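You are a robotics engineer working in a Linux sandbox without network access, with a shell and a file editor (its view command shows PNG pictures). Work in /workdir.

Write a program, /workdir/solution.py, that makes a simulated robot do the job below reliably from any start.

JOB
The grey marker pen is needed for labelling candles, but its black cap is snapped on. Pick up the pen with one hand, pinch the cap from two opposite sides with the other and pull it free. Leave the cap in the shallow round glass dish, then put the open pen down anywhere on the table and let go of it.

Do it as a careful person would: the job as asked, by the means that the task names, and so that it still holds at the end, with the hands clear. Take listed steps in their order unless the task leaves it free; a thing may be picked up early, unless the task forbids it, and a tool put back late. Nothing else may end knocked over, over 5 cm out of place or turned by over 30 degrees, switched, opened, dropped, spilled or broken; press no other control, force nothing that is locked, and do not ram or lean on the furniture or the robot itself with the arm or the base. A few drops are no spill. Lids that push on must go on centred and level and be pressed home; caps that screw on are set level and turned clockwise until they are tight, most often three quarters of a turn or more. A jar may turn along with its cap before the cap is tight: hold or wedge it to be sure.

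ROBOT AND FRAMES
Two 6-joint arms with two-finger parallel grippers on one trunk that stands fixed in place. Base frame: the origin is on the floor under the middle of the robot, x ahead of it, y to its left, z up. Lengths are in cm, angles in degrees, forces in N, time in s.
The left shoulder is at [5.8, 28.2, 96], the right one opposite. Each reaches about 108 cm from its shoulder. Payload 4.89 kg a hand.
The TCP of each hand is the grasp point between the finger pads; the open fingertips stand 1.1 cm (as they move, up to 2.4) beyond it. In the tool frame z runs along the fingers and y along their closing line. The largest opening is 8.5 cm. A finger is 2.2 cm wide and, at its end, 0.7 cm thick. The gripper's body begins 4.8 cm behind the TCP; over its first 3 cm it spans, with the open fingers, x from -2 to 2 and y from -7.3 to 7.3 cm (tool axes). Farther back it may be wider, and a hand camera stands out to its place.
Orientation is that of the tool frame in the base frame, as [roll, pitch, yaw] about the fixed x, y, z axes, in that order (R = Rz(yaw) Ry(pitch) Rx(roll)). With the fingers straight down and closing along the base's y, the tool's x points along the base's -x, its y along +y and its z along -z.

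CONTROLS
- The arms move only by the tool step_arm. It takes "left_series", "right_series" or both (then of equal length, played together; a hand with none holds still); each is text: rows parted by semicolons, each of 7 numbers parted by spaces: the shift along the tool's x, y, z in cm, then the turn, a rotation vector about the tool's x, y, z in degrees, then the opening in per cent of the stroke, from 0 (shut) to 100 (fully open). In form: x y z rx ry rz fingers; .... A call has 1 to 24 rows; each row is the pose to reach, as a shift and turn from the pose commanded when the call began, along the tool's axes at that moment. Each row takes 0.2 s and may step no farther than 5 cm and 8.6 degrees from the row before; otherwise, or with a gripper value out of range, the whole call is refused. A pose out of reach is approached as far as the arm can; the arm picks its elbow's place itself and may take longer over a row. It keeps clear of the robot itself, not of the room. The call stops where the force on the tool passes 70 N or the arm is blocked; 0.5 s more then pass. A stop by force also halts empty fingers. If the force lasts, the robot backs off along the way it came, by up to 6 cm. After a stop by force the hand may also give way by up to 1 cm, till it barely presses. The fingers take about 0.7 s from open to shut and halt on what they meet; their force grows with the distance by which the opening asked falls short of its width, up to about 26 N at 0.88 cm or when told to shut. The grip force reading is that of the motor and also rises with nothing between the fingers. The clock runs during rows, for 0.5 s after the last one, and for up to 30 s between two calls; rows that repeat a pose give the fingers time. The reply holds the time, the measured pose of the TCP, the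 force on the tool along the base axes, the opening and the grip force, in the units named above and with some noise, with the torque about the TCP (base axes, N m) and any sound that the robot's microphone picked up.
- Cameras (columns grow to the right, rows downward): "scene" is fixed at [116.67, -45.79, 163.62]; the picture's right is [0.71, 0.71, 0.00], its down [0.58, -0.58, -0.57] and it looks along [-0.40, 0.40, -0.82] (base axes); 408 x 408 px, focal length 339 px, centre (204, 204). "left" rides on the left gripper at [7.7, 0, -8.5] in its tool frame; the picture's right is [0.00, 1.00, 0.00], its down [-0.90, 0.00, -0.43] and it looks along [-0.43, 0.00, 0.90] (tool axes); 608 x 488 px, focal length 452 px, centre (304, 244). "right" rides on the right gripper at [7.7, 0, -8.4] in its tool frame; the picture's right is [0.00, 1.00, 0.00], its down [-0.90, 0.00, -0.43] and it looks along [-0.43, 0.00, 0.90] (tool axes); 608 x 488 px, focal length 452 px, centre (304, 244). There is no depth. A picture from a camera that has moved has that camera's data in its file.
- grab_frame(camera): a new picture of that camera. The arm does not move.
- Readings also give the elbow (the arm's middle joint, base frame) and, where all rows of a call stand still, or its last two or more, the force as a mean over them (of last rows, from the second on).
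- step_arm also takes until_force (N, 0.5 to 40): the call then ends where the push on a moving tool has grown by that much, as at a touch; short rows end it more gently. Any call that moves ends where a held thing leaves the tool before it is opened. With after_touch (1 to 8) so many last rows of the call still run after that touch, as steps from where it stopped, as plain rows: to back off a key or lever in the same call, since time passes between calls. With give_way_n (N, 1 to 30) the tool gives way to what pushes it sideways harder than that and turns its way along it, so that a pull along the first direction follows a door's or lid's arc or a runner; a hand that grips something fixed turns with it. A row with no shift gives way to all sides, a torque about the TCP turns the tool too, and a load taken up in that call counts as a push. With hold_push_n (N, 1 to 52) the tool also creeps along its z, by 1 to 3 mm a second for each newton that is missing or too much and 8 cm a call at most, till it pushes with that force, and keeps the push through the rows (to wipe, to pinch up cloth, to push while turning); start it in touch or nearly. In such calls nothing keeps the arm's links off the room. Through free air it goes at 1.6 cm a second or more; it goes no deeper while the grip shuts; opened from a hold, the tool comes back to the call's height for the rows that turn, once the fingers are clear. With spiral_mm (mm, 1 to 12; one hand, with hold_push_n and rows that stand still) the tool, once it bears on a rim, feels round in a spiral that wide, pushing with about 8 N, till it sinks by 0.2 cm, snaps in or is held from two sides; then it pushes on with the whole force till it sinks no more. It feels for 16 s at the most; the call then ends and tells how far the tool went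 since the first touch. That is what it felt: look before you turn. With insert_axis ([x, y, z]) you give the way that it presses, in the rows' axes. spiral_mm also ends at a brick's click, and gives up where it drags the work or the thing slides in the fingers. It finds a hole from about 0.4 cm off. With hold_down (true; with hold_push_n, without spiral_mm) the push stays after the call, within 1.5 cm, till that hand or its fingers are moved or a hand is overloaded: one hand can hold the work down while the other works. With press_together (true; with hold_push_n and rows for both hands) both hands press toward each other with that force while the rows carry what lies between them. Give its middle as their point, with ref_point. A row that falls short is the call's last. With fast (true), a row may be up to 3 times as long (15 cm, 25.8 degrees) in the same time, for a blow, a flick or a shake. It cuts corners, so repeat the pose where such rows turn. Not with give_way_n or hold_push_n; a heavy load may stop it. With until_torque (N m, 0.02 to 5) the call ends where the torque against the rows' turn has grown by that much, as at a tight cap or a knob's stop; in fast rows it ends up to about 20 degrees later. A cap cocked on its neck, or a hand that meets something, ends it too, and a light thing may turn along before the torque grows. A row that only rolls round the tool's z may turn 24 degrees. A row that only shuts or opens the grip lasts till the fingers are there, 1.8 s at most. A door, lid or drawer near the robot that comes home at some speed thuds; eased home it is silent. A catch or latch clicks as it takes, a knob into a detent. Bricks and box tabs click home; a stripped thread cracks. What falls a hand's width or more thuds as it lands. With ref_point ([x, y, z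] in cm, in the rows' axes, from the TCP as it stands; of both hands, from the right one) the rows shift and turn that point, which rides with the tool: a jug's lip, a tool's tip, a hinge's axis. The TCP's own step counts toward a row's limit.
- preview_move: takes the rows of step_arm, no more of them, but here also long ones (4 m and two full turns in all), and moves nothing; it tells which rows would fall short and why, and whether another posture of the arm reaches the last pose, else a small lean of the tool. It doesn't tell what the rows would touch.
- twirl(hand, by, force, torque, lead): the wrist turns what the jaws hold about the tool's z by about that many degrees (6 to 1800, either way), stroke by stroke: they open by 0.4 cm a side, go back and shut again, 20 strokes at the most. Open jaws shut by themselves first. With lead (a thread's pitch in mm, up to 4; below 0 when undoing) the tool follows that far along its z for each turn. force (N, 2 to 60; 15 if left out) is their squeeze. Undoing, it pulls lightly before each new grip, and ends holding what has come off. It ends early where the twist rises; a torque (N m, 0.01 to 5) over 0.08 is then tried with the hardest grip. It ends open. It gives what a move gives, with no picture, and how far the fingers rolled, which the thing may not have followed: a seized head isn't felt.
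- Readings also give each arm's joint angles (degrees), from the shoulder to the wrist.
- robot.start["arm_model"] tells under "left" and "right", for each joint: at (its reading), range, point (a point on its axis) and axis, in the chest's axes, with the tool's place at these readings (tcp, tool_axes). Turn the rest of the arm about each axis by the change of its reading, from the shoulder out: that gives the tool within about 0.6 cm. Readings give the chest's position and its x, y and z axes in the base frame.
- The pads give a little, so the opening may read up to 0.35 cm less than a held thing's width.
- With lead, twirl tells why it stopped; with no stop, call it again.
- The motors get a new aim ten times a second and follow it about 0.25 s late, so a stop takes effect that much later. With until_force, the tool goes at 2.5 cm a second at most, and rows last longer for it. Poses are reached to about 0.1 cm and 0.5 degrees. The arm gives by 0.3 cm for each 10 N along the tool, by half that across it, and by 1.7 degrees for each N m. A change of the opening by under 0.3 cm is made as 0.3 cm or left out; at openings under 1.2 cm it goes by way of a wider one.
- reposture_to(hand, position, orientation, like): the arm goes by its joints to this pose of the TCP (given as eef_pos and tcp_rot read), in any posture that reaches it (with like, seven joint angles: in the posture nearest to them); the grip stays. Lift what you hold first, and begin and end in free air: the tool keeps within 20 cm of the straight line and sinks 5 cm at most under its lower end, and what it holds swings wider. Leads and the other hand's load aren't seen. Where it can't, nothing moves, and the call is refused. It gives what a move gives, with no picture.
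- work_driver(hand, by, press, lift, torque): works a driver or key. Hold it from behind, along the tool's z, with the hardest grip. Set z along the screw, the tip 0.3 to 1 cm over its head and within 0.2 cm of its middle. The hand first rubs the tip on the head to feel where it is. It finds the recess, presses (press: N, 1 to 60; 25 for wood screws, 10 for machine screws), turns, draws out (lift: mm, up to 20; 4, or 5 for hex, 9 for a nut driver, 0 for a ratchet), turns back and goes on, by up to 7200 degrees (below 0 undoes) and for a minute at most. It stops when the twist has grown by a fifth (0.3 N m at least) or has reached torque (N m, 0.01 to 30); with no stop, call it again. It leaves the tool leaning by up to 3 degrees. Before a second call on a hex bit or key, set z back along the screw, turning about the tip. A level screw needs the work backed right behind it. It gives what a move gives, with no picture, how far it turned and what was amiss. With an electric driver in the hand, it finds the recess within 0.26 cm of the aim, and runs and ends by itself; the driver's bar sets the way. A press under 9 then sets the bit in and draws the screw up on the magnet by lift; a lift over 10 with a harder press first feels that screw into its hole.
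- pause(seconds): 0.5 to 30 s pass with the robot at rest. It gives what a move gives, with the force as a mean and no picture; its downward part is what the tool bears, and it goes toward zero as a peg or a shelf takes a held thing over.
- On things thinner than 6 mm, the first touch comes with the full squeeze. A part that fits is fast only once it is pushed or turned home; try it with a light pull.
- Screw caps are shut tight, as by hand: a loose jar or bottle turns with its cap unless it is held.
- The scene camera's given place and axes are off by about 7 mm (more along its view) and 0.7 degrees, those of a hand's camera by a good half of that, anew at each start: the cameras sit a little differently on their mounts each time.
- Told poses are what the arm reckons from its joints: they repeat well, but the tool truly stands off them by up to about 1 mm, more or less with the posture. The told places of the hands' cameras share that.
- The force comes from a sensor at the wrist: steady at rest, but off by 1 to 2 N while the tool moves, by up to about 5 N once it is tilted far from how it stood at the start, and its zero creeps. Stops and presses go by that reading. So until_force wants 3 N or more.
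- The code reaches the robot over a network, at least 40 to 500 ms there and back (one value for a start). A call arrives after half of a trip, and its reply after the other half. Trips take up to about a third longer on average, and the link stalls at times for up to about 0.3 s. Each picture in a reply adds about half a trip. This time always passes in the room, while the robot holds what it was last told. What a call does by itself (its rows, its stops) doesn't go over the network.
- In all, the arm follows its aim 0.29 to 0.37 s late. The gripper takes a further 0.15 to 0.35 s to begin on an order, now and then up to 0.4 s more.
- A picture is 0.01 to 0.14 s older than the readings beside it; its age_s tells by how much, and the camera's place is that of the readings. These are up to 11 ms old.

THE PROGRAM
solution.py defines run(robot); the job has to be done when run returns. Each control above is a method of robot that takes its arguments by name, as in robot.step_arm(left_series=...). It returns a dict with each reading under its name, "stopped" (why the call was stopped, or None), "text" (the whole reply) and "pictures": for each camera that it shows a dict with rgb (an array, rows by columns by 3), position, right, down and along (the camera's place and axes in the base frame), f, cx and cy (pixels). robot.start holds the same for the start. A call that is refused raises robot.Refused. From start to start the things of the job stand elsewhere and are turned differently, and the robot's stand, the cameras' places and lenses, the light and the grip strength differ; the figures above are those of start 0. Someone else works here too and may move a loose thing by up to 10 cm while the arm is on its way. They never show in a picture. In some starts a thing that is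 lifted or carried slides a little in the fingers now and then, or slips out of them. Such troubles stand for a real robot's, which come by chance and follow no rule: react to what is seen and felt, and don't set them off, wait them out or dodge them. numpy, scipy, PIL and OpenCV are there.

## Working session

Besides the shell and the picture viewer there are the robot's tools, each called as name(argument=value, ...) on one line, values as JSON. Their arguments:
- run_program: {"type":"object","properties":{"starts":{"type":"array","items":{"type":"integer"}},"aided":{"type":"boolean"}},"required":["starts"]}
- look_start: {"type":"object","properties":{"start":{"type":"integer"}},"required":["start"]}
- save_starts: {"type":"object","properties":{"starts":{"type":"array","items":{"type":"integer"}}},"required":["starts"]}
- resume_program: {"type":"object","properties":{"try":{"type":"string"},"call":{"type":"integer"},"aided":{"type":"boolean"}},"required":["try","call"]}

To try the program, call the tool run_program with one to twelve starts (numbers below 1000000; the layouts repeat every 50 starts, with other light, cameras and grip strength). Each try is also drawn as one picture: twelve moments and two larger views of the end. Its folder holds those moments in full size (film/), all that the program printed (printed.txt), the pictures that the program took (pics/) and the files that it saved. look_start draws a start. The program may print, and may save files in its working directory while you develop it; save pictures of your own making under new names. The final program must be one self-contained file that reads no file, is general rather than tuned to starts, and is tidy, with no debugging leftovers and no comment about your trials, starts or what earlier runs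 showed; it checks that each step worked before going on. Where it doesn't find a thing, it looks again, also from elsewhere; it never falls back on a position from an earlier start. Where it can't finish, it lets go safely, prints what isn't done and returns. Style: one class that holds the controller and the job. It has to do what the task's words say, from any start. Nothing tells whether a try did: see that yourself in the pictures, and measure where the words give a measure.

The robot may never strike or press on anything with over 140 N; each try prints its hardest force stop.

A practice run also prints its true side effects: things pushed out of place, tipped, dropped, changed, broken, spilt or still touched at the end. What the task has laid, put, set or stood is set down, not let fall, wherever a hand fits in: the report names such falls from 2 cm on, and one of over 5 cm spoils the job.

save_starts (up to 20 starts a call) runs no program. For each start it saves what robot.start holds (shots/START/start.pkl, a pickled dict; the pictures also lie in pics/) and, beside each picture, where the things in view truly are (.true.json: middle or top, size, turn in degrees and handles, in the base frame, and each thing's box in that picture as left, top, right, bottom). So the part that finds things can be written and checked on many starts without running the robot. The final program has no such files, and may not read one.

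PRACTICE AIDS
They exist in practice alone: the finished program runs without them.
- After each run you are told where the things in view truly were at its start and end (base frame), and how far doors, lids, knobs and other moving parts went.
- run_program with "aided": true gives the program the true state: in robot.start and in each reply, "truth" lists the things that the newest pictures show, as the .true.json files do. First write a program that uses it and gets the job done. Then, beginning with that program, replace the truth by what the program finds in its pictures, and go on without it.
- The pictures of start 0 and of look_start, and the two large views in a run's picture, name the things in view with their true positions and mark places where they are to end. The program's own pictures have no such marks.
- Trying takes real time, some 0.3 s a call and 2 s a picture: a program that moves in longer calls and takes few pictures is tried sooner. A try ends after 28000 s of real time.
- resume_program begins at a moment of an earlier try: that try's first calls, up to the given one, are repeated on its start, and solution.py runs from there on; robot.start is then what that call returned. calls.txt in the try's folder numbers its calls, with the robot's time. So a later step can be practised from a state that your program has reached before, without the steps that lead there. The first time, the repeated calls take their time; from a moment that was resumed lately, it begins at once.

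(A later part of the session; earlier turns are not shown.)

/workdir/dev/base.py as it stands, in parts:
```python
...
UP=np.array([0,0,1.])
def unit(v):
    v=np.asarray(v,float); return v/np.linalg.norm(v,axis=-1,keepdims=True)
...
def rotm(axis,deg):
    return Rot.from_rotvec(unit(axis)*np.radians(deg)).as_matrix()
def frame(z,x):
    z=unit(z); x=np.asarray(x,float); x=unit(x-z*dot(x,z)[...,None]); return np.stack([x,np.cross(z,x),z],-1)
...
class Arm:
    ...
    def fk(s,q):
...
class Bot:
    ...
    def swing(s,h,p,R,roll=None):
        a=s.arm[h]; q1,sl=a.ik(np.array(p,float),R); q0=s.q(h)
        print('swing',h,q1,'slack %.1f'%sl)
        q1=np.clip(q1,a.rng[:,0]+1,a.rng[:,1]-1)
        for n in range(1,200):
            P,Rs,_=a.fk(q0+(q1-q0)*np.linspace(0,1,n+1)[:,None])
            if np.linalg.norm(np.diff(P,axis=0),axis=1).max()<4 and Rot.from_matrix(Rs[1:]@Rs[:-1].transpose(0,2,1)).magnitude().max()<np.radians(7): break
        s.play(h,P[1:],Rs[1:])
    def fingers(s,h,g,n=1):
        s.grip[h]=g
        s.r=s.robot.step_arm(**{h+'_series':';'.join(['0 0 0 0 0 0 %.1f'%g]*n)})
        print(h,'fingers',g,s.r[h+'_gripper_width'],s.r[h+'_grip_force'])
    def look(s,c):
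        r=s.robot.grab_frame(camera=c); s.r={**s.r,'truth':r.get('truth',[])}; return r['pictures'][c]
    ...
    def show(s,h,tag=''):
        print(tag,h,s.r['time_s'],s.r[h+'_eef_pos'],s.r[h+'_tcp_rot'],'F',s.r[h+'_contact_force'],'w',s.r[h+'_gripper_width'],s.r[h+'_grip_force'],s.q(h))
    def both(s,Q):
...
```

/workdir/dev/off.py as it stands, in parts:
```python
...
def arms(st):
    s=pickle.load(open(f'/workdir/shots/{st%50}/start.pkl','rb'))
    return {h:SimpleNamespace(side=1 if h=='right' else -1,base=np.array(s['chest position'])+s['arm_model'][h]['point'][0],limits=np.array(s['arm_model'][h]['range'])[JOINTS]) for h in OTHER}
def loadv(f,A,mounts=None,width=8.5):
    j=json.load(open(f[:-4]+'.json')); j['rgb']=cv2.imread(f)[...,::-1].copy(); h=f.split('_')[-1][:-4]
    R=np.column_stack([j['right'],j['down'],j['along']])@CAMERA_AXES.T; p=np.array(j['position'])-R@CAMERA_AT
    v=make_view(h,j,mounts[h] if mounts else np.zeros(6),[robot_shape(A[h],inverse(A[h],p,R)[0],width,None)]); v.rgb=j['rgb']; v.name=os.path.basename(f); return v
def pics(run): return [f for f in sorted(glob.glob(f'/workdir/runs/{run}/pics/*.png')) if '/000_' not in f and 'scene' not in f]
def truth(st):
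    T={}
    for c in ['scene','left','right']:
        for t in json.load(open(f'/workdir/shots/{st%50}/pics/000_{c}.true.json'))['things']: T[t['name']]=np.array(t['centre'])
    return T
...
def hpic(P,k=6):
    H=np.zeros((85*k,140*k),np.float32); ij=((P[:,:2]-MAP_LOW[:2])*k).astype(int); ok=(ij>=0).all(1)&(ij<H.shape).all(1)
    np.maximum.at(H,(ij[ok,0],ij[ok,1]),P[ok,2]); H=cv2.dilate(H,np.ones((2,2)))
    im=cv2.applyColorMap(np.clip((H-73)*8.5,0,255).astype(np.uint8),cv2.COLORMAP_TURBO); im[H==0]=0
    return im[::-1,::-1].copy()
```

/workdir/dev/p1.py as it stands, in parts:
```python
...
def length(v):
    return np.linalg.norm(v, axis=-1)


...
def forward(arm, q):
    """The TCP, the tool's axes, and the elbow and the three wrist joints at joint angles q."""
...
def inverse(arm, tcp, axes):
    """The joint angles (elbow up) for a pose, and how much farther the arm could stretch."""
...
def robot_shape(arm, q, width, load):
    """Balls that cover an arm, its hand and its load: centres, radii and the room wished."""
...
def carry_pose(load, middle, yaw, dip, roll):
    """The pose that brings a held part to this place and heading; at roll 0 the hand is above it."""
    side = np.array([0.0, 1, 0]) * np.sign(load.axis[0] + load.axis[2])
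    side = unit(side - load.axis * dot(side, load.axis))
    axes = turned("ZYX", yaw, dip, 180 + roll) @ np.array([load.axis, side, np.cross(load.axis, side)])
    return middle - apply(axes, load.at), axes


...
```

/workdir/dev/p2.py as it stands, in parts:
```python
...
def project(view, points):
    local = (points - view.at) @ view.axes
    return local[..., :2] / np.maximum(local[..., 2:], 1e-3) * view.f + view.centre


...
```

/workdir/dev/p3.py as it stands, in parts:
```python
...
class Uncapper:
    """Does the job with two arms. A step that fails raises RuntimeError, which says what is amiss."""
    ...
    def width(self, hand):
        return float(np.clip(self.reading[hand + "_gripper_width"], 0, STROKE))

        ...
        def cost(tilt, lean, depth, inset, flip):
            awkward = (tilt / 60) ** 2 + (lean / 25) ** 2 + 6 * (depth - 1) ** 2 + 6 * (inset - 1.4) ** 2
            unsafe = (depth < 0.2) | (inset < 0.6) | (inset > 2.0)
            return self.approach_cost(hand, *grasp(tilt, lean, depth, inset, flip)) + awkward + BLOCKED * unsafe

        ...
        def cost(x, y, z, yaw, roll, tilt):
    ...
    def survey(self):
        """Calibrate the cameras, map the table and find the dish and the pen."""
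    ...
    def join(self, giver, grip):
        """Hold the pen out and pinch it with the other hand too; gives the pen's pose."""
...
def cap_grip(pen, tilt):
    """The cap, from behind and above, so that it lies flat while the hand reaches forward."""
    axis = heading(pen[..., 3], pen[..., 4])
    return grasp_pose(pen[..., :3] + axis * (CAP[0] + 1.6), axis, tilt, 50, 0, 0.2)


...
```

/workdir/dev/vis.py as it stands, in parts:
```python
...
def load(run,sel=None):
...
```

```bash
cd /workdir; cat > dev/dbg.py <<'E'


import pickle, time, traceback
np.set_printoptions(precision=2, suppress=True, linewidth=170)
class Spy:
    def __init__(s, robot): s.r = robot; s.start = robot.start; s.Refused = robot.Refused; s.T = {}; s.n = 0; s.t = 0
    def grab_frame(s, **k):
        r = s.r.grab_frame(**k); s.n += 1
        for t in r.get('truth', []):
            if t['name'] in ('marker pen', 'marker cap', 'glass dish'):
                c = np.array(t['centre']); old = s.T.get(t['name'])
                if old is None or length(old - c) > .15: print('      truth', s.n, t['name'], c, t.get('yaw'), t.get('tilt'))
                s.T[t['name']] = c
        return r
    def step_arm(s, **k):
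        r = s.r.step_arm(**k); s.n += 1; s.t = r['time_s']; h = 'left' if 'left_series' in k else 'right'
        extra = [l for l in r['text'].split('\n') if not l.startswith(('left_', 'right_', 'chest', 'time_s')) and 'joints allow' not in l]
        if r['stopped'] or extra: print('    >>', s.n, h, r['stopped'], extra, r[h + '_eef_pos'], 'F', r[h + '_contact_force'], 'w', r['left_gripper_width'], r['right_gripper_width'])
        return r
def trace(name):
    f = getattr(Uncapper, name)
    def g(s, *a, **k):
        print('[%d t=%.0f] %s' % (s.robot.n, s.robot.t, name), *[x for x in a if isinstance(x, (str, int))]); r = f(s, *a, **k)
        if name == 'survey':
            print('  table', s.table, 'dish', s.dish, 'pen', s.pen, s.mounts); pickle.dump((s.mounts, s.points.astype(np.float32), s.table, s.dish, s.pen), open('survey.pkl', 'wb'))
        if name in ('pinch', 'set_down', 'pull'): print('  w', s.width('left'), s.width('right'), 'F', s.reading['left_contact_force'], s.reading['right_contact_force'], s.reading['left_grip_force'], s.reading['right_grip_force'])
        return r
    setattr(Uncapper, name, g)
for n in 'survey pick join pinch set_down let_go place_cap tip_cap lay_pen pull recover find_again cap_in_dish'.split():
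    if hasattr(Uncapper, n): trace(n)
_ch = Uncapper.cheapest
def cheapest(cost, starts, spread, what):
    c = _ch(cost, starts, spread, what)
    if len(c) < 12 or cost(*c[:, None])[0] > 6: print('  plan', what, c, 'cost %.1f' % cost(*c[:, None])[0])
    return c
Uncapper.cheapest = staticmethod(cheapest)
def shown(f):
    def g(*a, **k):
        r = f(*a, **k); print('  ', f.__name__, r[0], '%.2f' % r[1]); return r
    return g
find_rim, find_cap = shown(find_rim), shown(find_cap)
_ins = Uncapper.inspect
def inspect(s, hand, tcp, axes, pen, span):
    global fit_pen
    keep = fit_pen; fit_pen = shown(keep); print('   expect', pen)
    try: return _ins(s, hand, tcp, axes, pen, span)
    finally: fit_pen = keep
Uncapper.inspect = inspect
_run = run
def run(robot):
    spy = Spy(robot)
    try: _run(spy)
    except Exception: traceback.print_exc(file=__import__('sys').stdout)
    print('end'); spy.grab_frame(camera='scene')
E
cat > dev/mk.sh <<'E'
cd /workdir; cat dev/p1.py dev/p2.py dev/p3.py $1 > solution.py; python3 -c "import ast;ast.parse(open('solution.py').read())"
E
sh dev/mk.sh dev/dbg.py
```

```text
(no output)
```

run_program(starts=[13,0], aided=true)

```text
start 13: the program ran to its end; ended at 213 s after 127 calls; force stops 0; side effects: bar spoon was pushed out of place; wax jug is still touched; marker is still touched; marker/cap is still touched; picture: runs/013_start13/film.png
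truly, at the start (base frame, cm): marker pen middle [92.0, 2.2, 85.0], turned 0.0 degrees; glass dish middle [105.0, -24.9, 76.7], turned -90.0 degrees; round scale tare key middle [76.4, -27.7, 77.8], slid to -0.0 (shut 0.0, open 0.1); round scale power key middle [76.2, -36.2, 77.8], slid to -0.0 (shut 0.0, open 0.1); round scale middle [82.7, -32.1, 76.9], turned -92.0 degrees; tall steel jug middle [85.7, -13.6, 82.1], turned -29.0 degrees; marker cap middle [91.9, 8.0, 85.0], turned 0.0 degrees
truly, at the end (base frame, cm): marker pen middle [82.4, 17.7, 79.2], turned 134.0 degrees; glass dish middle [105.0, -24.9, 76.7], turned -90.0 degrees; marker cap middle [104.8, -25.5, 77.3], turned 134.0 degrees; card stand middle [97.0, -29.8, 77.7], turned -34.0 degrees; thermometer trigger middle [102.5, -36.7, 77.9], slid to -0.0 (shut 0.0, open 0.5); grey candle jar middle [100.5, -14.5, 81.1], turned -90.0 degrees; wick middle [100.5, -14.5, 84.5], turned -90.0 degrees; pink candle jar middle [114.1, -33.8, 80.6], turned -90.0 degrees; wick holder middle [100.6, -14.7, 86.5], turned -78.0 degrees; infrared thermometer middle [102.4, -41.7, 77.9], turned -90.0 degrees; wooden pot middle [101.1, 28.4, 79.0], turned -90.0 degrees; small clear jar middle [103.2, 16.2, 80.3], turned -90.0 degrees; candle middle [92.0, 3.0, 80.3], turned -90.0 degrees; tall steel jug middle [85.7, -13.6, 82.1], turned -29.0 degrees; card stand middle [118.5, -11.7, 77.7], turned -90.0 degrees; laminated recipe card middle [118.6, -11.5, 83.8], turned -90.0 degrees
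truly, parts that move: round scale tare key slides from 0 (shut) to 1 (open) mm: -0 at the start, -0 to -0 on the way, -0 at the end; round scale power key slides from 0 (shut) to 1 (open) mm: -0 at the start, -0 to -0 on the way, -0 at the end; thermometer trigger slides from 0 (shut) to 5 (open) mm: -0 at the start, -0 to -0 on the way, -0 at the end
 85.12 270.19   0.96] 0.63
  plan pick the pen up [-18.08  -5.12   0.84   1.31  -1.  ] cost 2.9
[102 t=150] pinch left
  w 1.04 8.5 F [0.3, -0.1, -0.7] [0.1, 0.0, 0.1] 33.8 0.0
[106 t=159] join left
  plan pass the pen [ 78.35  13.69  79.05  44.11 -51.79   0.31] cost 3.1
  plan take the pen [0.06] cost 0.3
   expect [78.42 13.76 78.94 43.77 -0.37]
      truth 113 marker pen [82.5 17.7 79. ] 134.0 90
      truth 113 marker cap [78.4 13.6 79.1] 133.0 90
   fit_pen [78.49 13.9  79.39 43.02  3.35] 0.69
  plan take the pen [0.27] cost 0.5
[116 t=188] pinch right
  w 1.04 1.17 F [-0.9, 2.1, -2.3] [0.1, -1.2, -0.3] 34.1 34.2
    >> 120 right None ['heard: pop'] [73.83, 9.49, 81.2] F [-0.3, 0.6, -1.5] w 1.04 1.04
  plan lay the pen down [80.75 15.37 77.33 90.    0.05] cost 3.3
[121 t=200] place_cap
  plan set the cap in the dish [104.76 -25.19  77.72  36.23   7.88  -0.51] cost 8.8
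      truth 124 marker cap [104.5 -25.4  84.2] 136.0 86
   find_rim [104.88 -24.95  77.6 ] 0.59
[124 t=208] set_down right
    >> 126 right None ['the right forearm leant on something, up to 36 N', 'hardest press of base, trunk or arm so far: 36 N'] [103.6, -26.32, 79.49] F [-0.3, 0.3, -0.6] w 1.04 1.04
Traceback (most recent call last):
  File "solution.py", line 1051, in run
    try: _run(spy)
         ~~~~^^^^^
  File "solution.py", line 999, in run
    Uncapper(robot).work()
    ~~~~~~~~~~~~~~~~~~~~^^
  File "solution.py", line 972, in work
    self.uncap_near()
    ~~~~~~~~~~~~~~~^^
  File "solution.py", line 940, in uncap_near
    self.place_cap()
    ~~~~~~~~~~~~~~^^
  File "solution.py", line 1022, in g
    print('[%d t=%.0f] %s' % (s.robot.n, s.robot.t, name), *[x for x in a if isinstance(x, (str, int))]); r = f(s, *a, **k)
                                                                                                              ~^^^^^^^^^^^^
  File "solution.py", line 922, in place_cap
    self.set_down("right", tcps[1], axes[1])
    ~~~~~~~~~~~~~^^^^^^^^^^^^^^^^^^^^^^^^^^^
  File "solution.py", line 1022, in g
    print('[%d t=%.0f] %s' % (s.robot.n, s.robot.t, name), *[x for x in a if isinstance(x, (str, int))]); r = f(s, *a, **k)
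                                                                                                              ~^^^^^^^^^^^^
  File "solution.py", line 901, in set_down
    raise RuntimeError("there is nothing under the %s hand" % hand)
RuntimeError: there is nothing under the right hand
end
      truth 127 marker cap [104.8 -25.5  77.3] 134.0 87

start 0: the program ran to its end; ended at 216 s after 120 calls; force stops 0; side effects: marker/cap is still touched; picture: runs/013_start0/film.png
truly, at the start (base frame, cm): marker pen middle [97.0, 7.2, 85.0], turned 0.0 degrees; glass dish middle [117.0, -17.2, 76.7], turned -83.0 degrees; round scale tare key middle [81.4, -22.7, 77.8], slid to -0.0 (shut 0.0, open 0.1); round scale power key middle [81.2, -31.2, 77.8], slid to -0.0 (shut 0.0, open 0.1)
truly, at the end (base frame, cm): marker pen middle [87.9, 24.2, 98.8], turned -54.0 degrees; glass dish middle [117.0, -17.2, 76.7], turned -83.0 degrees; marker cap middle [91.9, 28.3, 99.6], turned -54.0 degrees; wooden pot middle [106.1, 33.4, 79.0], turned -90.0 degrees; candle middle [97.0, 8.0, 80.3], turned -90.0 degrees; small clear jar middle [108.2, 21.2, 80.3], turned -90.0 degrees; hot plate plug middle [99.7, 53.0, 83.8], turned 90.0 degrees; white candle jar middle [116.4, 18.5, 81.1], turned -90.0 degrees; tall steel jug middle [90.7, -8.6, 82.1], turned -29.0 degrees; hot plate cord middle [114.2, 50.4, 76.8]; wick holder middle [105.6, -9.7, 86.5], turned -78.0 degrees; wick middle [105.5, -9.5, 84.5], turned -90.0 degrees; grey candle jar middle [105.5, -9.5, 81.1], turned -90.0 degrees; wick holder middle [127.0, 35.0, 76.4], turned 0.0 degrees; black box lid middle [130.6, 22.6, 79.6], turned -88.0 degrees
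truly, parts that move: round scale tare key slides from 0 (shut) to 1 (open) mm: -0 at the start, -0 to -0 on the way, -0 at the end; round scale power key slides from 0 (shut) to 1 (open) mm: -0 at the start, -0 to -0 on the way, -0 at the end; thermometer trigger slides from 0 (shut) to 5 (open) mm: -0 at the start, -0 to -0 on the way, -0 at the end
117.   -17.14  77.21] pen [ 96.74  13.08  85.09 266.53 -19.11] {'left': array([-0.25,  0.19,  0.26,  0.14,  0.06, -0.07]), 'right': array([ 0.5 ,  0.29, -0.7 ,  0.05,  0.03,  0.17])}
[95 t=130] pick left 0
  plan pick the pen up [11.27  4.85  0.87  1.3  -1.  ] cost 1.5
   expect [ 96.74  13.08  85.09 266.53 -19.11]
   fit_pen [ 96.91  12.91  84.28 269.68  -9.02] 0.75
  plan pick the pen up [11.24 11.16  0.81  1.2  -1.  ] cost 2.9
[102 t=173] pinch left
  w 1.33 8.5 F [0.1, 0.3, 0.6] [-0.9, 0.0, -1.4] 26.2 0.1
[106 t=182] join left
  plan pass the pen [  91.43   27.15   99.07 -140.23   34.74    7.73] cost 5.6
  plan take the pen [7.55] cost 0.5
   expect [  91.34   27.16   99.06 -140.2     0.06]
      truth 112 marker pen [87.  23.3 98.9] -53.0 82
      truth 112 marker cap [91.1 27.4 99.6] -53.0 82
   fit_pen [  90.48   27.08   98.49 -132.23   -4.71] 0.55
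  plan take the pen [8.75] cost 0.5
[115 t=207] pinch right
  w 1.33 0.93 F [0.9, 0.2, 0.3] [-4.8, -0.9, -0.6] 26.1 26.2
    >> 119 left stopped in row 4 (right hand): the held thing left the tool; the commanded pose is now the measured one ['stopped in row 4 (right hand): the held thing left the tool; the commanded pose is now the measured one'] [92.34, 29.3, 100.29] F [-0.4, 0.0, 0.4] w 1.33 0.0
Traceback (most recent call last):
  File "solution.py", line 1051, in run
    try: _run(spy)
         ~~~~^^^^^
  File "solution.py", line 999, in run
    Uncapper(robot).work()
    ~~~~~~~~~~~~~~~~~~~~^^
  File "solution.py", line 974, in work
    self.uncap_far()
    ~~~~~~~~~~~~~~^^
  File "solution.py", line 946, in uncap_far
    self.shift("left", -PULL * heading(*pen[3:]), 0.4)
    ~~~~~~~~~~^^^^^^^^^^^^^^^^^^^^^^^^^^^^^^^^^^^^^^^^
  File "solution.py", line 791, in shift
    return self.straight(hand, self.pose(hand)[0] + offset, None, step, **options)
           ~~~~~~~~~~~~~^^^^^^^^^^^^^^^^^^^^^^^^^^^^^^^^^^^^^^^^^^^^^^^^^^^^^^^^^^
  File "solution.py", line 788, in straight
    return self.follow(hand, start + t * (tcp - start), frames, step, **options)
           ~~~~~~~~~~~^^^^^^^^^^^^^^^^^^^^^^^^^^^^^^^^^^^^^^^^^^^^^^^^^^^^^^^^^^
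  File "solution.py", line 778, in follow
    stopped = self.send(hand, tcps[rows], axes[rows], **options)
  File "solution.py", line 767, in send
    raise RuntimeError("the %s hand has lost what it held" % each)
RuntimeError: the right hand has lost what it held
end
      truth 120 marker pen [87.8 24.2 98.8] -54.0 82
      truth 120 marker cap [91.9 28.3 99.6] -54.0 82
```

```bash
cd /workdir; cat runs/013_*/printed.txt
```

```text
[0 t=0] survey
      truth 3 marker pen [97.   7.2 85. ] 0.0 90
      truth 3 glass dish [117.  -17.2  76.7] -83.0 0
      truth 26 marker cap [96.9 13.  85. ] 0.0 90
   find_rim [117.   -17.14  77.21] 0.48
   find_cap [ 96.74  13.08  85.09 266.53 -19.11] 0.65
  table 76.08089097487866 dish [117.   -17.14  77.21] pen [ 96.74  13.08  85.09 266.53 -19.11] {'left': array([-0.25,  0.19,  0.26,  0.14,  0.06, -0.07]), 'right': array([ 0.5 ,  0.29, -0.7 ,  0.05,  0.03,  0.17])}
[95 t=130] pick left 0
  plan pick the pen up [11.27  4.85  0.87  1.3  -1.  ] cost 1.5
   expect [ 96.74  13.08  85.09 266.53 -19.11]
   fit_pen [ 96.91  12.91  84.28 269.68  -9.02] 0.75
  plan pick the pen up [11.24 11.16  0.81  1.2  -1.  ] cost 2.9
[102 t=173] pinch left
  w 1.33 8.5 F [0.1, 0.3, 0.6] [-0.9, 0.0, -1.4] 26.2 0.1
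[106 t=182] join left
  plan pass the pen [  91.43   27.15   99.07 -140.23   34.74    7.73] cost 5.6
  plan take the pen [7.55] cost 0.5
   expect [  91.34   27.16   99.06 -140.2     0.06]
      truth 112 marker pen [87.  23.3 98.9] -53.0 82
      truth 112 marker cap [91.1 27.4 99.6] -53.0 82
   fit_pen [  90.48   27.08   98.49 -132.23   -4.71] 0.55
  plan take the pen [8.75] cost 0.5
[115 t=207] pinch right
  w 1.33 0.93 F [0.9, 0.2, 0.3] [-4.8, -0.9, -0.6] 26.1 26.2
    >> 119 left stopped in row 4 (right hand): the held thing left the tool; the commanded pose is now the measured one ['stopped in row 4 (right hand): the held thing left the tool; the commanded pose is now the measured one'] [92.34, 29.3, 100.29] F [-0.4, 0.0, 0.4] w 1.33 0.0
Traceback (most recent call last):
  File "solution.py", line 1051, in run
    try: _run(spy)
         ~~~~^^^^^
  File "solution.py", line 999, in run
    Uncapper(robot).work()
    ~~~~~~~~~~~~~~~~~~~~^^
  File "solution.py", line 974, in work
    self.uncap_far()
    ~~~~~~~~~~~~~~^^
  File "solution.py", line 946, in uncap_far
    self.shift("left", -PULL * heading(*pen[3:]), 0.4)
    ~~~~~~~~~~^^^^^^^^^^^^^^^^^^^^^^^^^^^^^^^^^^^^^^^^
  File "solution.py", line 791, in shift
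    return self.straight(hand, self.pose(hand)[0] + offset, None, step, **options)
           ~~~~~~~~~~~~~^^^^^^^^^^^^^^^^^^^^^^^^^^^^^^^^^^^^^^^^^^^^^^^^^^^^^^^^^^
  File "solution.py", line 788, in straight
    return self.follow(hand, start + t * (tcp - start), frames, step, **options)
           ~~~~~~~~~~~^^^^^^^^^^^^^^^^^^^^^^^^^^^^^^^^^^^^^^^^^^^^^^^^^^^^^^^^^^
  File "solution.py", line 778, in follow
    stopped = self.send(hand, tcps[rows], axes[rows], **options)
  File "solution.py", line 767, in send
    raise RuntimeError("the %s hand has lost what it held" % each)
RuntimeError: the right hand has lost what it held
end
      truth 120 marker pen [87.8 24.2 98.8] -54.0 82
      truth 120 marker cap [91.9 28.3 99.6] -54.0 82
[0 t=0] survey
      truth 3 marker pen [92.   2.2 85. ] 0.0 90
      truth 3 glass dish [105.  -24.9  76.7] -90.0 0
      truth 26 marker cap [91.9  8.  85. ] 0.0 90
   find_rim [105.01 -24.9   77.21] 0.67
   find_cap [ 91.86   7.94  85.18 269.83  -4.42] 0.70
  table 76.07797658031876 dish [105.01 -24.9   77.21] pen [ 91.86   7.94  85.18 269.83  -4.42] {'left': array([-0.4 ,  0.11, -0.42, -0.04, -0.21,  0.08]), 'right': array([ 0.03,  0.53,  0.82,  0.13, -0.25, -0.08])}
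  plan set the cap in the dish [104.77 -25.2   77.76  36.3    7.84  -0.17] cost 9.0
[95 t=108] pick left 1
  plan pick the pen up [-16.57  -4.17   0.9    1.36  -1.  ] cost 1.3
   expect [ 91.86   7.94  85.18 269.83  -4.42]
   fit_pen [ 91.97   7.96  85.12 270.19   0.96] 0.63
  plan pick the pen up [-18.08  -5.12   0.84   1.31  -1.  ] cost 2.9
[102 t=150] pinch left
  w 1.04 8.5 F [0.3, -0.1, -0.7] [0.1, 0.0, 0.1] 33.8 0.0
[106 t=159] join left
  plan pass the pen [ 78.35  13.69  79.05  44.11 -51.79   0.31] cost 3.1
  plan take the pen [0.06] cost 0.3
   expect [78.42 13.76 78.94 43.77 -0.37]
      truth 113 marker pen [82.5 17.7 79. ] 134.0 90
      truth 113 marker cap [78.4 13.6 79.1] 133.0 90
   fit_pen [78.49 13.9  79.39 43.02  3.35] 0.69
  plan take the pen [0.27] cost 0.5
[116 t=188] pinch right
  w 1.04 1.17 F [-0.9, 2.1, -2.3] [0.1, -1.2, -0.3] 34.1 34.2
    >> 120 right None ['heard: pop'] [73.83, 9.49, 81.2] F [-0.3, 0.6, -1.5] w 1.04 1.04
  plan lay the pen down [80.75 15.37 77.33 90.    0.05] cost 3.3
[121 t=200] place_cap
  plan set the cap in the dish [104.76 -25.19  77.72  36.23   7.88  -0.51] cost 8.8
      truth 124 marker cap [104.5 -25.4  84.2] 136.0 86
   find_rim [104.88 -24.95  77.6 ] 0.59
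[124 t=208] set_down right
    >> 126 right None ['the right forearm leant on something, up to 36 N', 'hardest press of base, trunk or arm so far: 36 N'] [103.6, -26.32, 79.49] F [-0.3, 0.3, -0.6] w 1.04 1.04
Traceback (most recent call last):
  File "solution.py", line 1051, in run
    try: _run(spy)
         ~~~~^^^^^
  File "solution.py", line 999, in run
    Uncapper(robot).work()
    ~~~~~~~~~~~~~~~~~~~~^^
  File "solution.py", line 972, in work
    self.uncap_near()
    ~~~~~~~~~~~~~~~^^
  File "solution.py", line 940, in uncap_near
    self.place_cap()
    ~~~~~~~~~~~~~~^^
  File "solution.py", line 1022, in g
    print('[%d t=%.0f] %s' % (s.robot.n, s.robot.t, name), *[x for x in a if isinstance(x, (str, int))]); r = f(s, *a, **k)
                                                                                                              ~^^^^^^^^^^^^
  File "solution.py", line 922, in place_cap
    self.set_down("right", tcps[1], axes[1])
    ~~~~~~~~~~~~~^^^^^^^^^^^^^^^^^^^^^^^^^^^
  File "solution.py", line 1022, in g
    print('[%d t=%.0f] %s' % (s.robot.n, s.robot.t, name), *[x for x in a if isinstance(x, (str, int))]); r = f(s, *a, **k)
                                                                                                              ~^^^^^^^^^^^^
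  File "solution.py", line 901, in set_down
    raise RuntimeError("there is nothing under the %s hand" % hand)
RuntimeError: there is nothing under the right hand
end
      truth 127 marker cap [104.8 -25.5  77.3] 134.0 87
```

```bash
cd /workdir; cat > /tmp/t10.py <<'E'
exec(open('dev/sim.py').read())
I=[]
for st in (13,0):
    m,P,tab,dish,pen=pickle.load(open(f'runs/013_start{st}/survey.pkl','rb')); im=hpic(P)
    Q=P-np.r_[truth(st)['marker pen'][:2],0]; w=Q[length(Q[:,:2]-[8.5,-16.7])<1.5]; s=Q[length(Q[:,:2]-[-4.5,-50])<3]
    print(st,len(P),'wick',np.histogram(w[:,2],np.arange(87,95))[0],'spoon',np.histogram(s[:,2],np.arange(88,105,2))[0])
    if st==13:
        A=arms(13); tcp,ax=carry_pose(SimpleNamespace(at=-cap_grip(np.zeros(5),0)[0]@cap_grip(np.zeros(5),0)[1],axis=cap_grip(np.zeros(5),0)[1][0]),np.array([104.76,-25.19,77.72]),36.23,7.88,-.5)
        q,sl=inverse(A['right'],tcp,ax); print(q,sl,forward(A['right'],q)[2])
        c,r,w=robot_shape(A['right'],q,1,None)
        for a,b in zip(c,r): cv2.circle(im,(int(840-(a[1]+75)*6),int(510-(a[0]-55)*6)),int(b*6),(255,255,255),1)
    I.append(im)
cv2.imwrite('/tmp/m.png',np.vstack(I))
E
python3 /tmp/t10.py; tail -5 runs/013_start13/calls.txt | cut -c1-300
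```

```text
13 277252 wick [226  11   0   5  55   7   0] spoon [ 84  41   0   0   0   0 297   0]
[ -4.85  71.26  46.01 151.74  64.12 146.82] 6.48634784188377 (array([ 46.1 , -45.41, 109.66]), array([ 80.82, -48.35,  91.7 ]), array([ 81.95, -35.  ,  91.7 ]), array([ 90.17, -35.7 ,  97.37]))
0 269125 wick [249   0  15  14  36  13   0] spoon [172  29   0   5   0   0 722   0]
123 207.8 s step_arm
124 207.9 s grab_frame
125 209.9 s step_arm
126 212.8 s step_arm
127 212.8 s grab_frame
```

View /tmp/m.png

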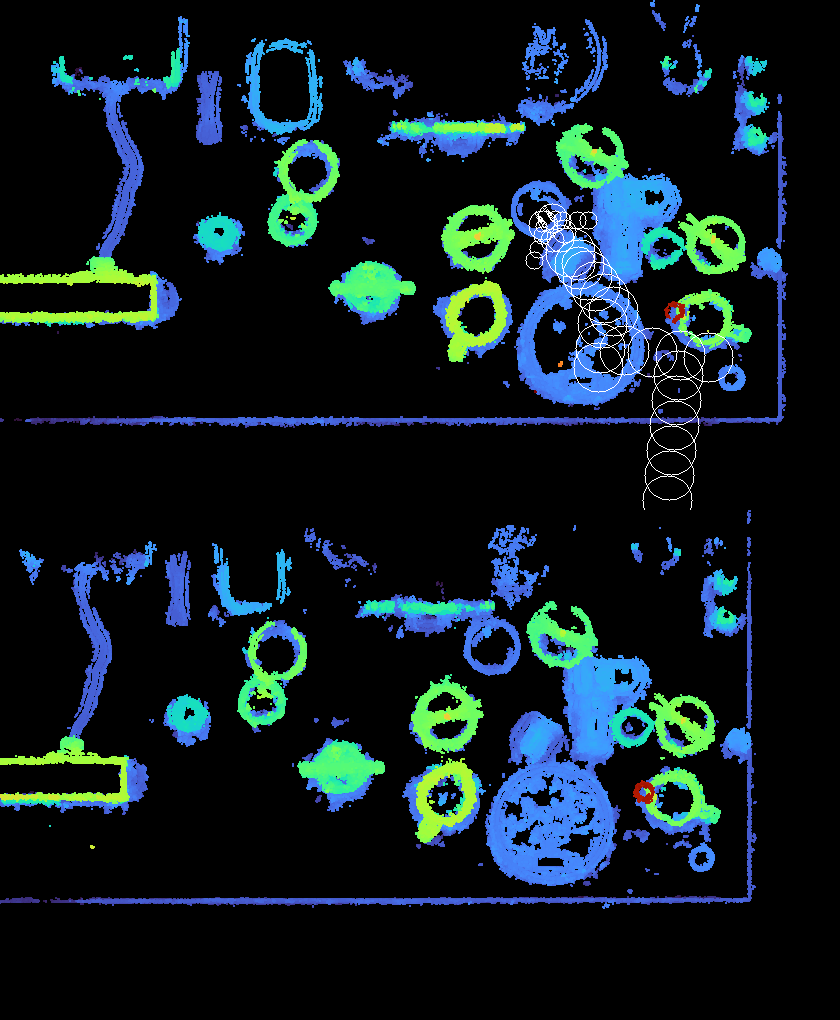

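View /workdir/runs/013_start13/film.png

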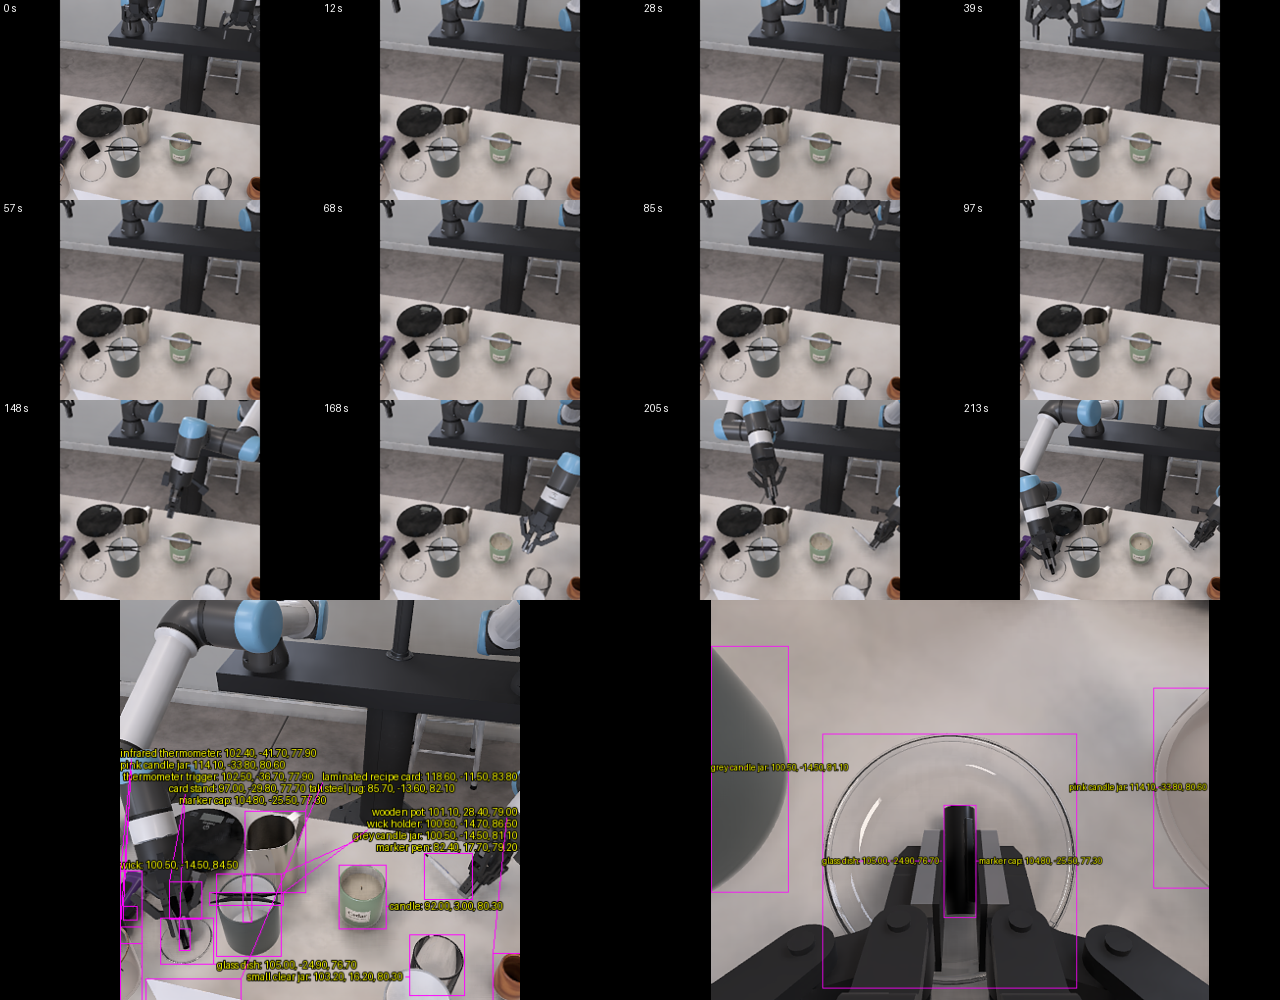

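```bash
cd /workdir; cat > /tmp/t10.py <<'E'
exec(open('dev/sim.py').read())
m,P,tab,dish,pen=pickle.load(open(f'runs/013_start13/survey.pkl','rb'))
A=arms(13); f=pics('013_start13')[-1]; print(f); j=json.load(open(f[:-4]+'.json'))
R=np.column_stack([j['right'],j['down'],j['along']])@CAMERA_AXES.T; p=np.array(j['position'])-R@CAMERA_AT
for tcp in (p-7*UP,np.array([103.6,-26.32,79.49])):
    q,sl=inverse(A['right'],tcp,R); print(tcp,q,sl,forward(A['right'],q)[2])
    c,r,w=robot_shape(A['right'],q,1,None); J=P[(P[:,2]>80)&(P[:,1]<-42)]
    d,i=cKDTree(J).query(c[-13:]); print(np.c_[c[-13:],d,J[i]][4:])
for t in json.load(open('shots/10/pics/000_scene.true.json'))['things']+json.load(open('shots/12/pics/000_scene.true.json'))['things']:
    if 'jug' in t['name'] or 'spoon' in t['name']: print(t)
J=P[(length(P[:,:2]-[86.1,-53.2])<6)&(P[:,2]>83)&(P[:,2]<88)]; print(np.percentile(J,[1,50,99],axis=0))
E
python3 /tmp/t10.py; ls runs/013_start13/film
```

```text
/workdir/runs/013_start13/pics/149_right.png
[103.31 -26.24  79.41] [ -4.86  71.2   46.1  151.72  64.14 146.55] 6.512190168656872 (array([ 46.09, -45.42, 109.71]), array([ 80.8 , -48.37,  91.73]), array([ 81.93, -35.02,  91.73]), array([ 90.15, -35.72,  97.38]))
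[[ 73.16 -47.72  95.68  13.43  83.18 -50.85  87.3 ]
 [ 77.32 -48.08  93.52   8.98  83.18 -50.85  87.3 ]
 [ 80.4  -53.04  91.73   4.62  84.69 -53.15  90.04]
 [ 80.8  -48.37  91.73   5.6   83.18 -50.85  87.3 ]
 [ 81.19 -43.7   91.73   7.75  87.12 -48.7   91.49]
 [ 81.59 -39.02  91.73  11.14  87.12 -48.7   91.49]
 [ 78.64 -34.74  89.47  15.36  85.   -48.34  86.22]
 [ 81.93 -35.02  91.73  14.63  87.12 -48.7   91.49]
 [ 86.04 -35.37  94.55  12.64  88.18 -45.97 101.09]]
[103.6  -26.32  79.49] [ -4.9   71.61  45.09 151.1   64.12 146.52] 6.2317782261886805 (array([ 46.18, -45.45, 109.42]), array([ 81.08, -48.44,  91.8 ]), array([ 82.22, -35.09,  91.8 ]), array([ 90.44, -35.8 ,  97.45]))
[[ 73.4  -47.78  95.68  13.24  83.18 -50.85  87.3 ]
 [ 77.59 -48.14  93.57   8.82  83.18 -50.85  87.3 ]
 [ 80.68 -53.11  91.8    4.39  84.69 -53.15  90.04]
 [ 81.08 -48.44  91.8    5.52  83.18 -50.85  87.3 ]
 [ 81.48 -43.77  91.8    7.5   87.12 -48.7   91.49]
 [ 81.88 -39.1   91.8   10.94  87.12 -48.7   91.49]
 [ 78.93 -34.81  89.54  15.2   85.   -48.34  86.22]
 [ 82.22 -35.09  91.8   14.46  87.12 -48.7   91.49]
 [ 86.33 -35.44  94.63  12.49  88.18 -45.97 101.09]]
{'name': 'tall steel jug', 'centre': [85.7, -18.6, 82.1], 'size': [12.6, 9.3, 12.3], 'yaw': -29.0, 'tilt': 0, 'foot_top_z': [76.0, 88.3], 'handles': [[80.5, -15.7, 84.8]], 'box': [177, 203, 215, 270]}
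{'name': 'bar spoon', 'centre': [87.1, -53.9, 88.8], 'size': [3.0, 3.0, 25.1], 'yaw': -116.0, 'tilt': 8, 'foot_top_z': [76.2, 101.5], 'box': [13, 235, 45, 287]}
{'name': 'small steel jug', 'centre': [86.1, -59.2, 81.1], 'size': [12.3, 9.0, 10.3], 'yaw': 67.0, 'tilt': 0, 'foot_top_z': [76.0, 86.3], 'handles': [[83.9, -64.5, 82.8]], 'box': [0, 267, 59, 322]}
{'name': 'bar spoon', 'centre': [92.1, -43.9, 88.8], 'size': [3.0, 3.0, 25.1], 'yaw': -116.0, 'tilt': 8, 'foot_top_z': [76.2, 101.5], 'box': [17, 217, 45, 277]}
{'name': 'small steel jug', 'centre': [91.1, -49.2, 81.1], 'size': [12.3, 9.0, 10.3], 'yaw': 67.0, 'tilt': 0, 'foot_top_z': [76.0, 86.3], 'handles': [[88.9, -54.5, 82.8]], 'box': [0, 254, 58, 314]}
{'name': 'tall steel jug', 'centre': [90.7, -8.6, 82.1], 'size': [12.6, 9.3, 12.3], 'yaw': -29.0, 'tilt': 0, 'foot_top_z': [76.0, 88.3], 'handles': [[85.5, -5.7, 84.8]], 'box': [186, 207, 226, 277]}
[[ 82.61 -58.84  83.1 ]
 [ 87.66 -54.16  86.25]
 [ 90.96 -48.14  87.08]]
00_0s.png
01_12s.png
02_28s.png
03_39s.png
04_57s.png
05_68s.png
06_85s.png
07_97s.png
08_148s.png
09_168s.png
10_205s.png
11_213s.png
```

```bash
cd /workdir; cat > /tmp/s.py <<'E'
def run(robot):
    b=Bot(robot); b.both({'left':np.array([-15,0,70,70,90,0.])})
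    b.both({'right':np.array([35,45,75,150,90,168.])})
    p,R,J=b.arm['right'].fk(b.q('right')); print(p,J)
    for c in ((52,22,128),(40,18,120)):
        c=np.array(c,float); want=unit(J[1]-c); Rc=frame(want,np.array([-1,0,0.])); Rt=Rc@np.array([[0,1,0],[-1,0,0],[0,0,1.]])
        Rt=frame(want,np.array([0,0,1.]))@rotm([0,1,0],25.5)
        b.swing('left',c-Rt@[7.7,0,-8.5],Rt); b.look('left')
    b.fingers('left',0)
    Rd=frame(-UP,np.array([-1,0,0.]))
    b.swing('left',J[1]+[0,0,17],Rd)
    r=robot.preview_move(left_series=';'.join('0 0 %.1f 0 0 0 0'%z for z in np.arange(1,25)*.7)); print(r); print(r['text'])
E
cat dev/base.py /tmp/s.py > solution.py
```

```text
(no output)
```

run_program(starts=[8], aided=true)

```text
start 8: the program crashed; ended at 16 s after 6 calls; force stops 0; side effects: none; picture: runs/014_start8/film.png
truly, at the start (base frame, cm): marker pen middle [102.0, -2.8, 85.0], turned 0.0 degrees; glass dish middle [122.1, -25.0, 76.7], turned 1.0 degrees; round scale tare key middle [86.4, -32.7, 77.8], slid to -0.0 (shut 0.0, open 0.1); round scale power key middle [86.2, -41.2, 77.8], slid to -0.0 (shut 0.0, open 0.1)
truly, at the end (base frame, cm): marker pen middle [102.0, -2.8, 85.0], turned 0.0 degrees; glass dish middle [122.1, -25.0, 76.7], turned 1.0 degrees; marker cap middle [101.9, 3.0, 85.0], turned 0.0 degrees; candle middle [102.0, -2.0, 80.3], turned -90.0 degrees
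truly, parts that move: round scale tare key slides from 0 (shut) to 1 (open) mm: -0 at the start, -0 to -0 on the way, -0 at the end; round scale power key slides from 0 (shut) to 1 (open) mm: -0 at the start, -0 to -0 on the way, -0 at the end
[67.73 17.59 90.47] [[ 30.62 -24.75 126.04]
 [ 58.45  -5.26 106.5 ]
 [ 50.77   5.72 106.5 ]
 [ 57.88  10.69 111.47]]
swing left [-13.73  -8.92 119.69 108.83  12.01  88.01] slack 40.6
swing left [  -3.78   10.52  145.29  247.66   34.66 -178.48] slack 57.1
Traceback (most recent call last):
  File "solution.py", line 97, in run
    b.swing('left',c-Rt@[7.7,0,-8.5],Rt); b.look('left')
    ~~~~~~~^^^^^^^^^^^^^^^^^^^^^^^^^^^^^
  File "solution.py", line 64, in swing
    s.play(h,P[1:],Rs[1:])
    ~~~~~~^^^^^^^^^^^^^^^^
  File "solution.py", line 49, in play
    s.r=s.robot.step_arm(**{h+'_series':';'.join(' '.join('%.3f'%v for v in r) for r in rows)},**kw)
        ~~~~~~~~~~~~~~~~^^^^^^^^^^^^^^^^^^^^^^^^^^^^^^^^^^^^^^^^^^^^^^^^^^^^^^^^^^^^^^^^^^^^^^^^^^^^
Refused: row 1 steps farther than a row can; nothing moved
```

```bash
cd /workdir; cat runs/014_start8/printed.txt | cut -c1-1500; cat > /tmp/t11.py <<'E'
exec(open('dev/off.py').read())
A=arms(8); I=[]
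for f in pics('014_start8'):
    v=loadv(f,A); im=v.rgb[...,::-1].copy(); c,r,w=robot_shape(A['right'],np.array([35,45,75,150,90,168.]),8.5,None)
    for a,b in zip(c,r):
        d=(a-v.at)@v.axes[:,2]
        if d>b: cv2.circle(im,tuple(int(x) for x in project(v,a)),int(v.f*b/d),(0,255,255),1)
    I.append(im)
cv2.imwrite('/tmp/m.png',np.hstack(I))
E
python3 /tmp/t11.py
```

```text
[67.73 17.59 90.47] [[ 30.62 -24.75 126.04]
 [ 58.45  -5.26 106.5 ]
 [ 50.77   5.72 106.5 ]
 [ 57.88  10.69 111.47]]
swing left [-13.73  -8.92 119.69 108.83  12.01  88.01] slack 40.6
swing left [  -3.78   10.52  145.29  247.66   34.66 -178.48] slack 57.1
Traceback (most recent call last):
  File "solution.py", line 97, in run
    b.swing('left',c-Rt@[7.7,0,-8.5],Rt); b.look('left')
    ~~~~~~~^^^^^^^^^^^^^^^^^^^^^^^^^^^^^
  File "solution.py", line 64, in swing
    s.play(h,P[1:],Rs[1:])
    ~~~~~~^^^^^^^^^^^^^^^^
  File "solution.py", line 49, in play
    s.r=s.robot.step_arm(**{h+'_series':';'.join(' '.join('%.3f'%v for v in r) for r in rows)},**kw)
        ~~~~~~~~~~~~~~~~^^^^^^^^^^^^^^^^^^^^^^^^^^^^^^^^^^^^^^^^^^^^^^^^^^^^^^^^^^^^^^^^^^^^^^^^^^^^
Refused: row 1 steps farther than a row can; nothing moved
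```

View /tmp/m.png

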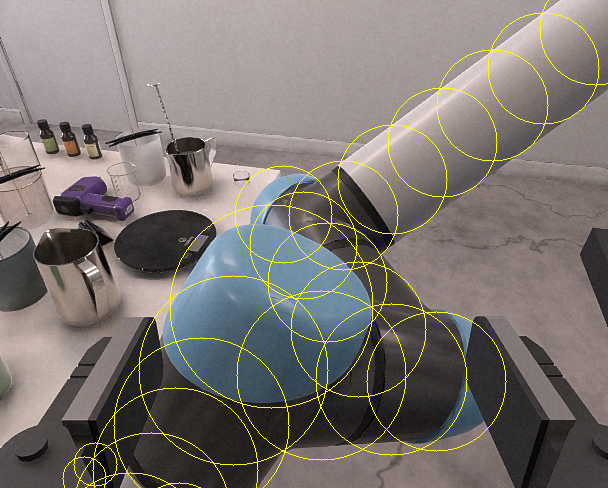

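```bash
cd /workdir; cat > /tmp/s.py <<'E'
def run(robot):
    b=Bot(robot); b.both({'left':np.array([-15,0,70,70,90,0.])})
    b.both({'right':np.array([35,55,72,160,90,168.])})
    p,R,J=b.arm['right'].fk(b.q('right')); print(p,J,b.q('right'))
    b.fingers('left',0)
    Rd=frame(-UP,np.array([-1,0,0.]))
    b.swing('left',J[1]+[0,0,17],Rd); b.show('left')
    r=robot.preview_move(left_series=';'.join('0 0 %.1f 0 0 0 0'%z for z in np.arange(1,25)*.7)); print({k:v for k,v in r.items() if k!='text'}); print(r['text'])
E
cat dev/base.py /tmp/s.py > solution.py
```

```text
(no output)
```

run_program(starts=[8], aided=true)

```text
start 8: the program ran to its end; ended at 13 s after 5 calls; force stops 0; side effects: none; picture: runs/015_start8/film.png
truly, at the start (base frame, cm): marker pen middle [102.0, -2.8, 85.0], turned 0.0 degrees; glass dish middle [122.1, -25.0, 76.7], turned 1.0 degrees; round scale tare key middle [86.4, -32.7, 77.8], slid to -0.0 (shut 0.0, open 0.1); round scale power key middle [86.2, -41.2, 77.8], slid to -0.0 (shut 0.0, open 0.1)
truly, at the end (base frame, cm): marker pen middle [102.0, -2.8, 85.0], turned 0.0 degrees; glass dish middle [122.1, -25.0, 76.7], turned 1.0 degrees; marker cap middle [101.9, 3.0, 85.0], turned 0.0 degrees; candle middle [102.0, -2.0, 80.3], turned -90.0 degrees; wooden pot middle [111.1, 23.4, 79.0], turned -90.0 degrees; small clear jar middle [113.2, 11.2, 80.3], turned -90.0 degrees
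truly, parts that move: round scale tare key slides from 0 (shut) to 1 (open) mm: -0 at the start, -0 to -0 on the way, -0 at the end; round scale power key slides from 0 (shut) to 1 (open) mm: -0 at the start, -0 to -0 on the way, -0 at the end
[70.17 19.25 81.93] [[ 34.52 -22.02 120.37]
 [ 60.16  -4.06  96.78]
 [ 52.48   6.91  96.78]
 [ 59.35  11.72 102.22]] [ 35.   55.   72.  160.   90.1 168.1]
left fingers 0 0.0 19.7
swing left [29.53 29.54 53.11 82.65 90.   29.53] slack 8.6
 left 12.7 [60.12, -4.18, 113.96] [-180.0, 0.0, -179.8] F [0.2, 0.1, 0.0] w 0.0 19.7 [29.6 29.6 52.7 82.4 90.  29.9]
{'stopped': None, 'left hand would fall short': 'row 9, 10, 11, 12, 13, 14, 15, 16, 17, 18, 19, 20, 21, 22, 23, 24 (row 9: the arm would meet the other arm; short by 0.4 cm and 0.0 degrees; no clear posture reaches the last pose from here)', 'truth': [{'name': 'marker pen', 'centre': [102.0, -2.8, 85.0], 'size': [1.1, 1.1, 12.5], 'yaw': 0.0, 'tilt': 90, 'foot_top_z': [84.3, 85.7]}, {'name': 'glass dish', 'centre': [122.1, -25.0, 76.7], 'size': [8.7, 8.5, 1.3], 'yaw': 1.0, 'tilt': 0, 'foot_top_z': [76.0, 77.3]}, {'name': 'marker cap', 'centre': [101.9, 3.0, 85.0], 'size': [1.3, 1.1, 3.7], 'yaw': 0.0, 'tilt': 90, 'foot_top_z': [84.2, 85.8]}, {'name': 'candle', 'centre': [102.0, -2.0, 80.3], 'size': [7.9, 7.9, 8.5], 'yaw': -90.0, 'tilt': 0, 'foot_top_z': [76.0, 84.5]}, {'name': 'wooden pot', 'centre': [111.1, 23.4, 79.0], 'size': [5.2, 5.1, 6.0], 'yaw': -90.0, 'tilt': 0, 'foot_top_z': [76.0, 82.0]}, {'name': 'small clear jar', 'centre': [113.2, 11.2, 80.3], 'size': [7.3, 7.3, 8.5], 'yaw': -90.0, 'tilt': 0, 'foot_top_z': [76.0, 84.5]}], 'pictures': {}}
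left hand would fall short: row 9, 10, 11, 12, 13, 14, 15, 16, 17, 18, 19, 20, 21, 22, 23, 24 (row 9: the arm would meet the other arm; short by 0.4 cm and 0.0 degrees; no clear posture reaches the last pose from here)
```

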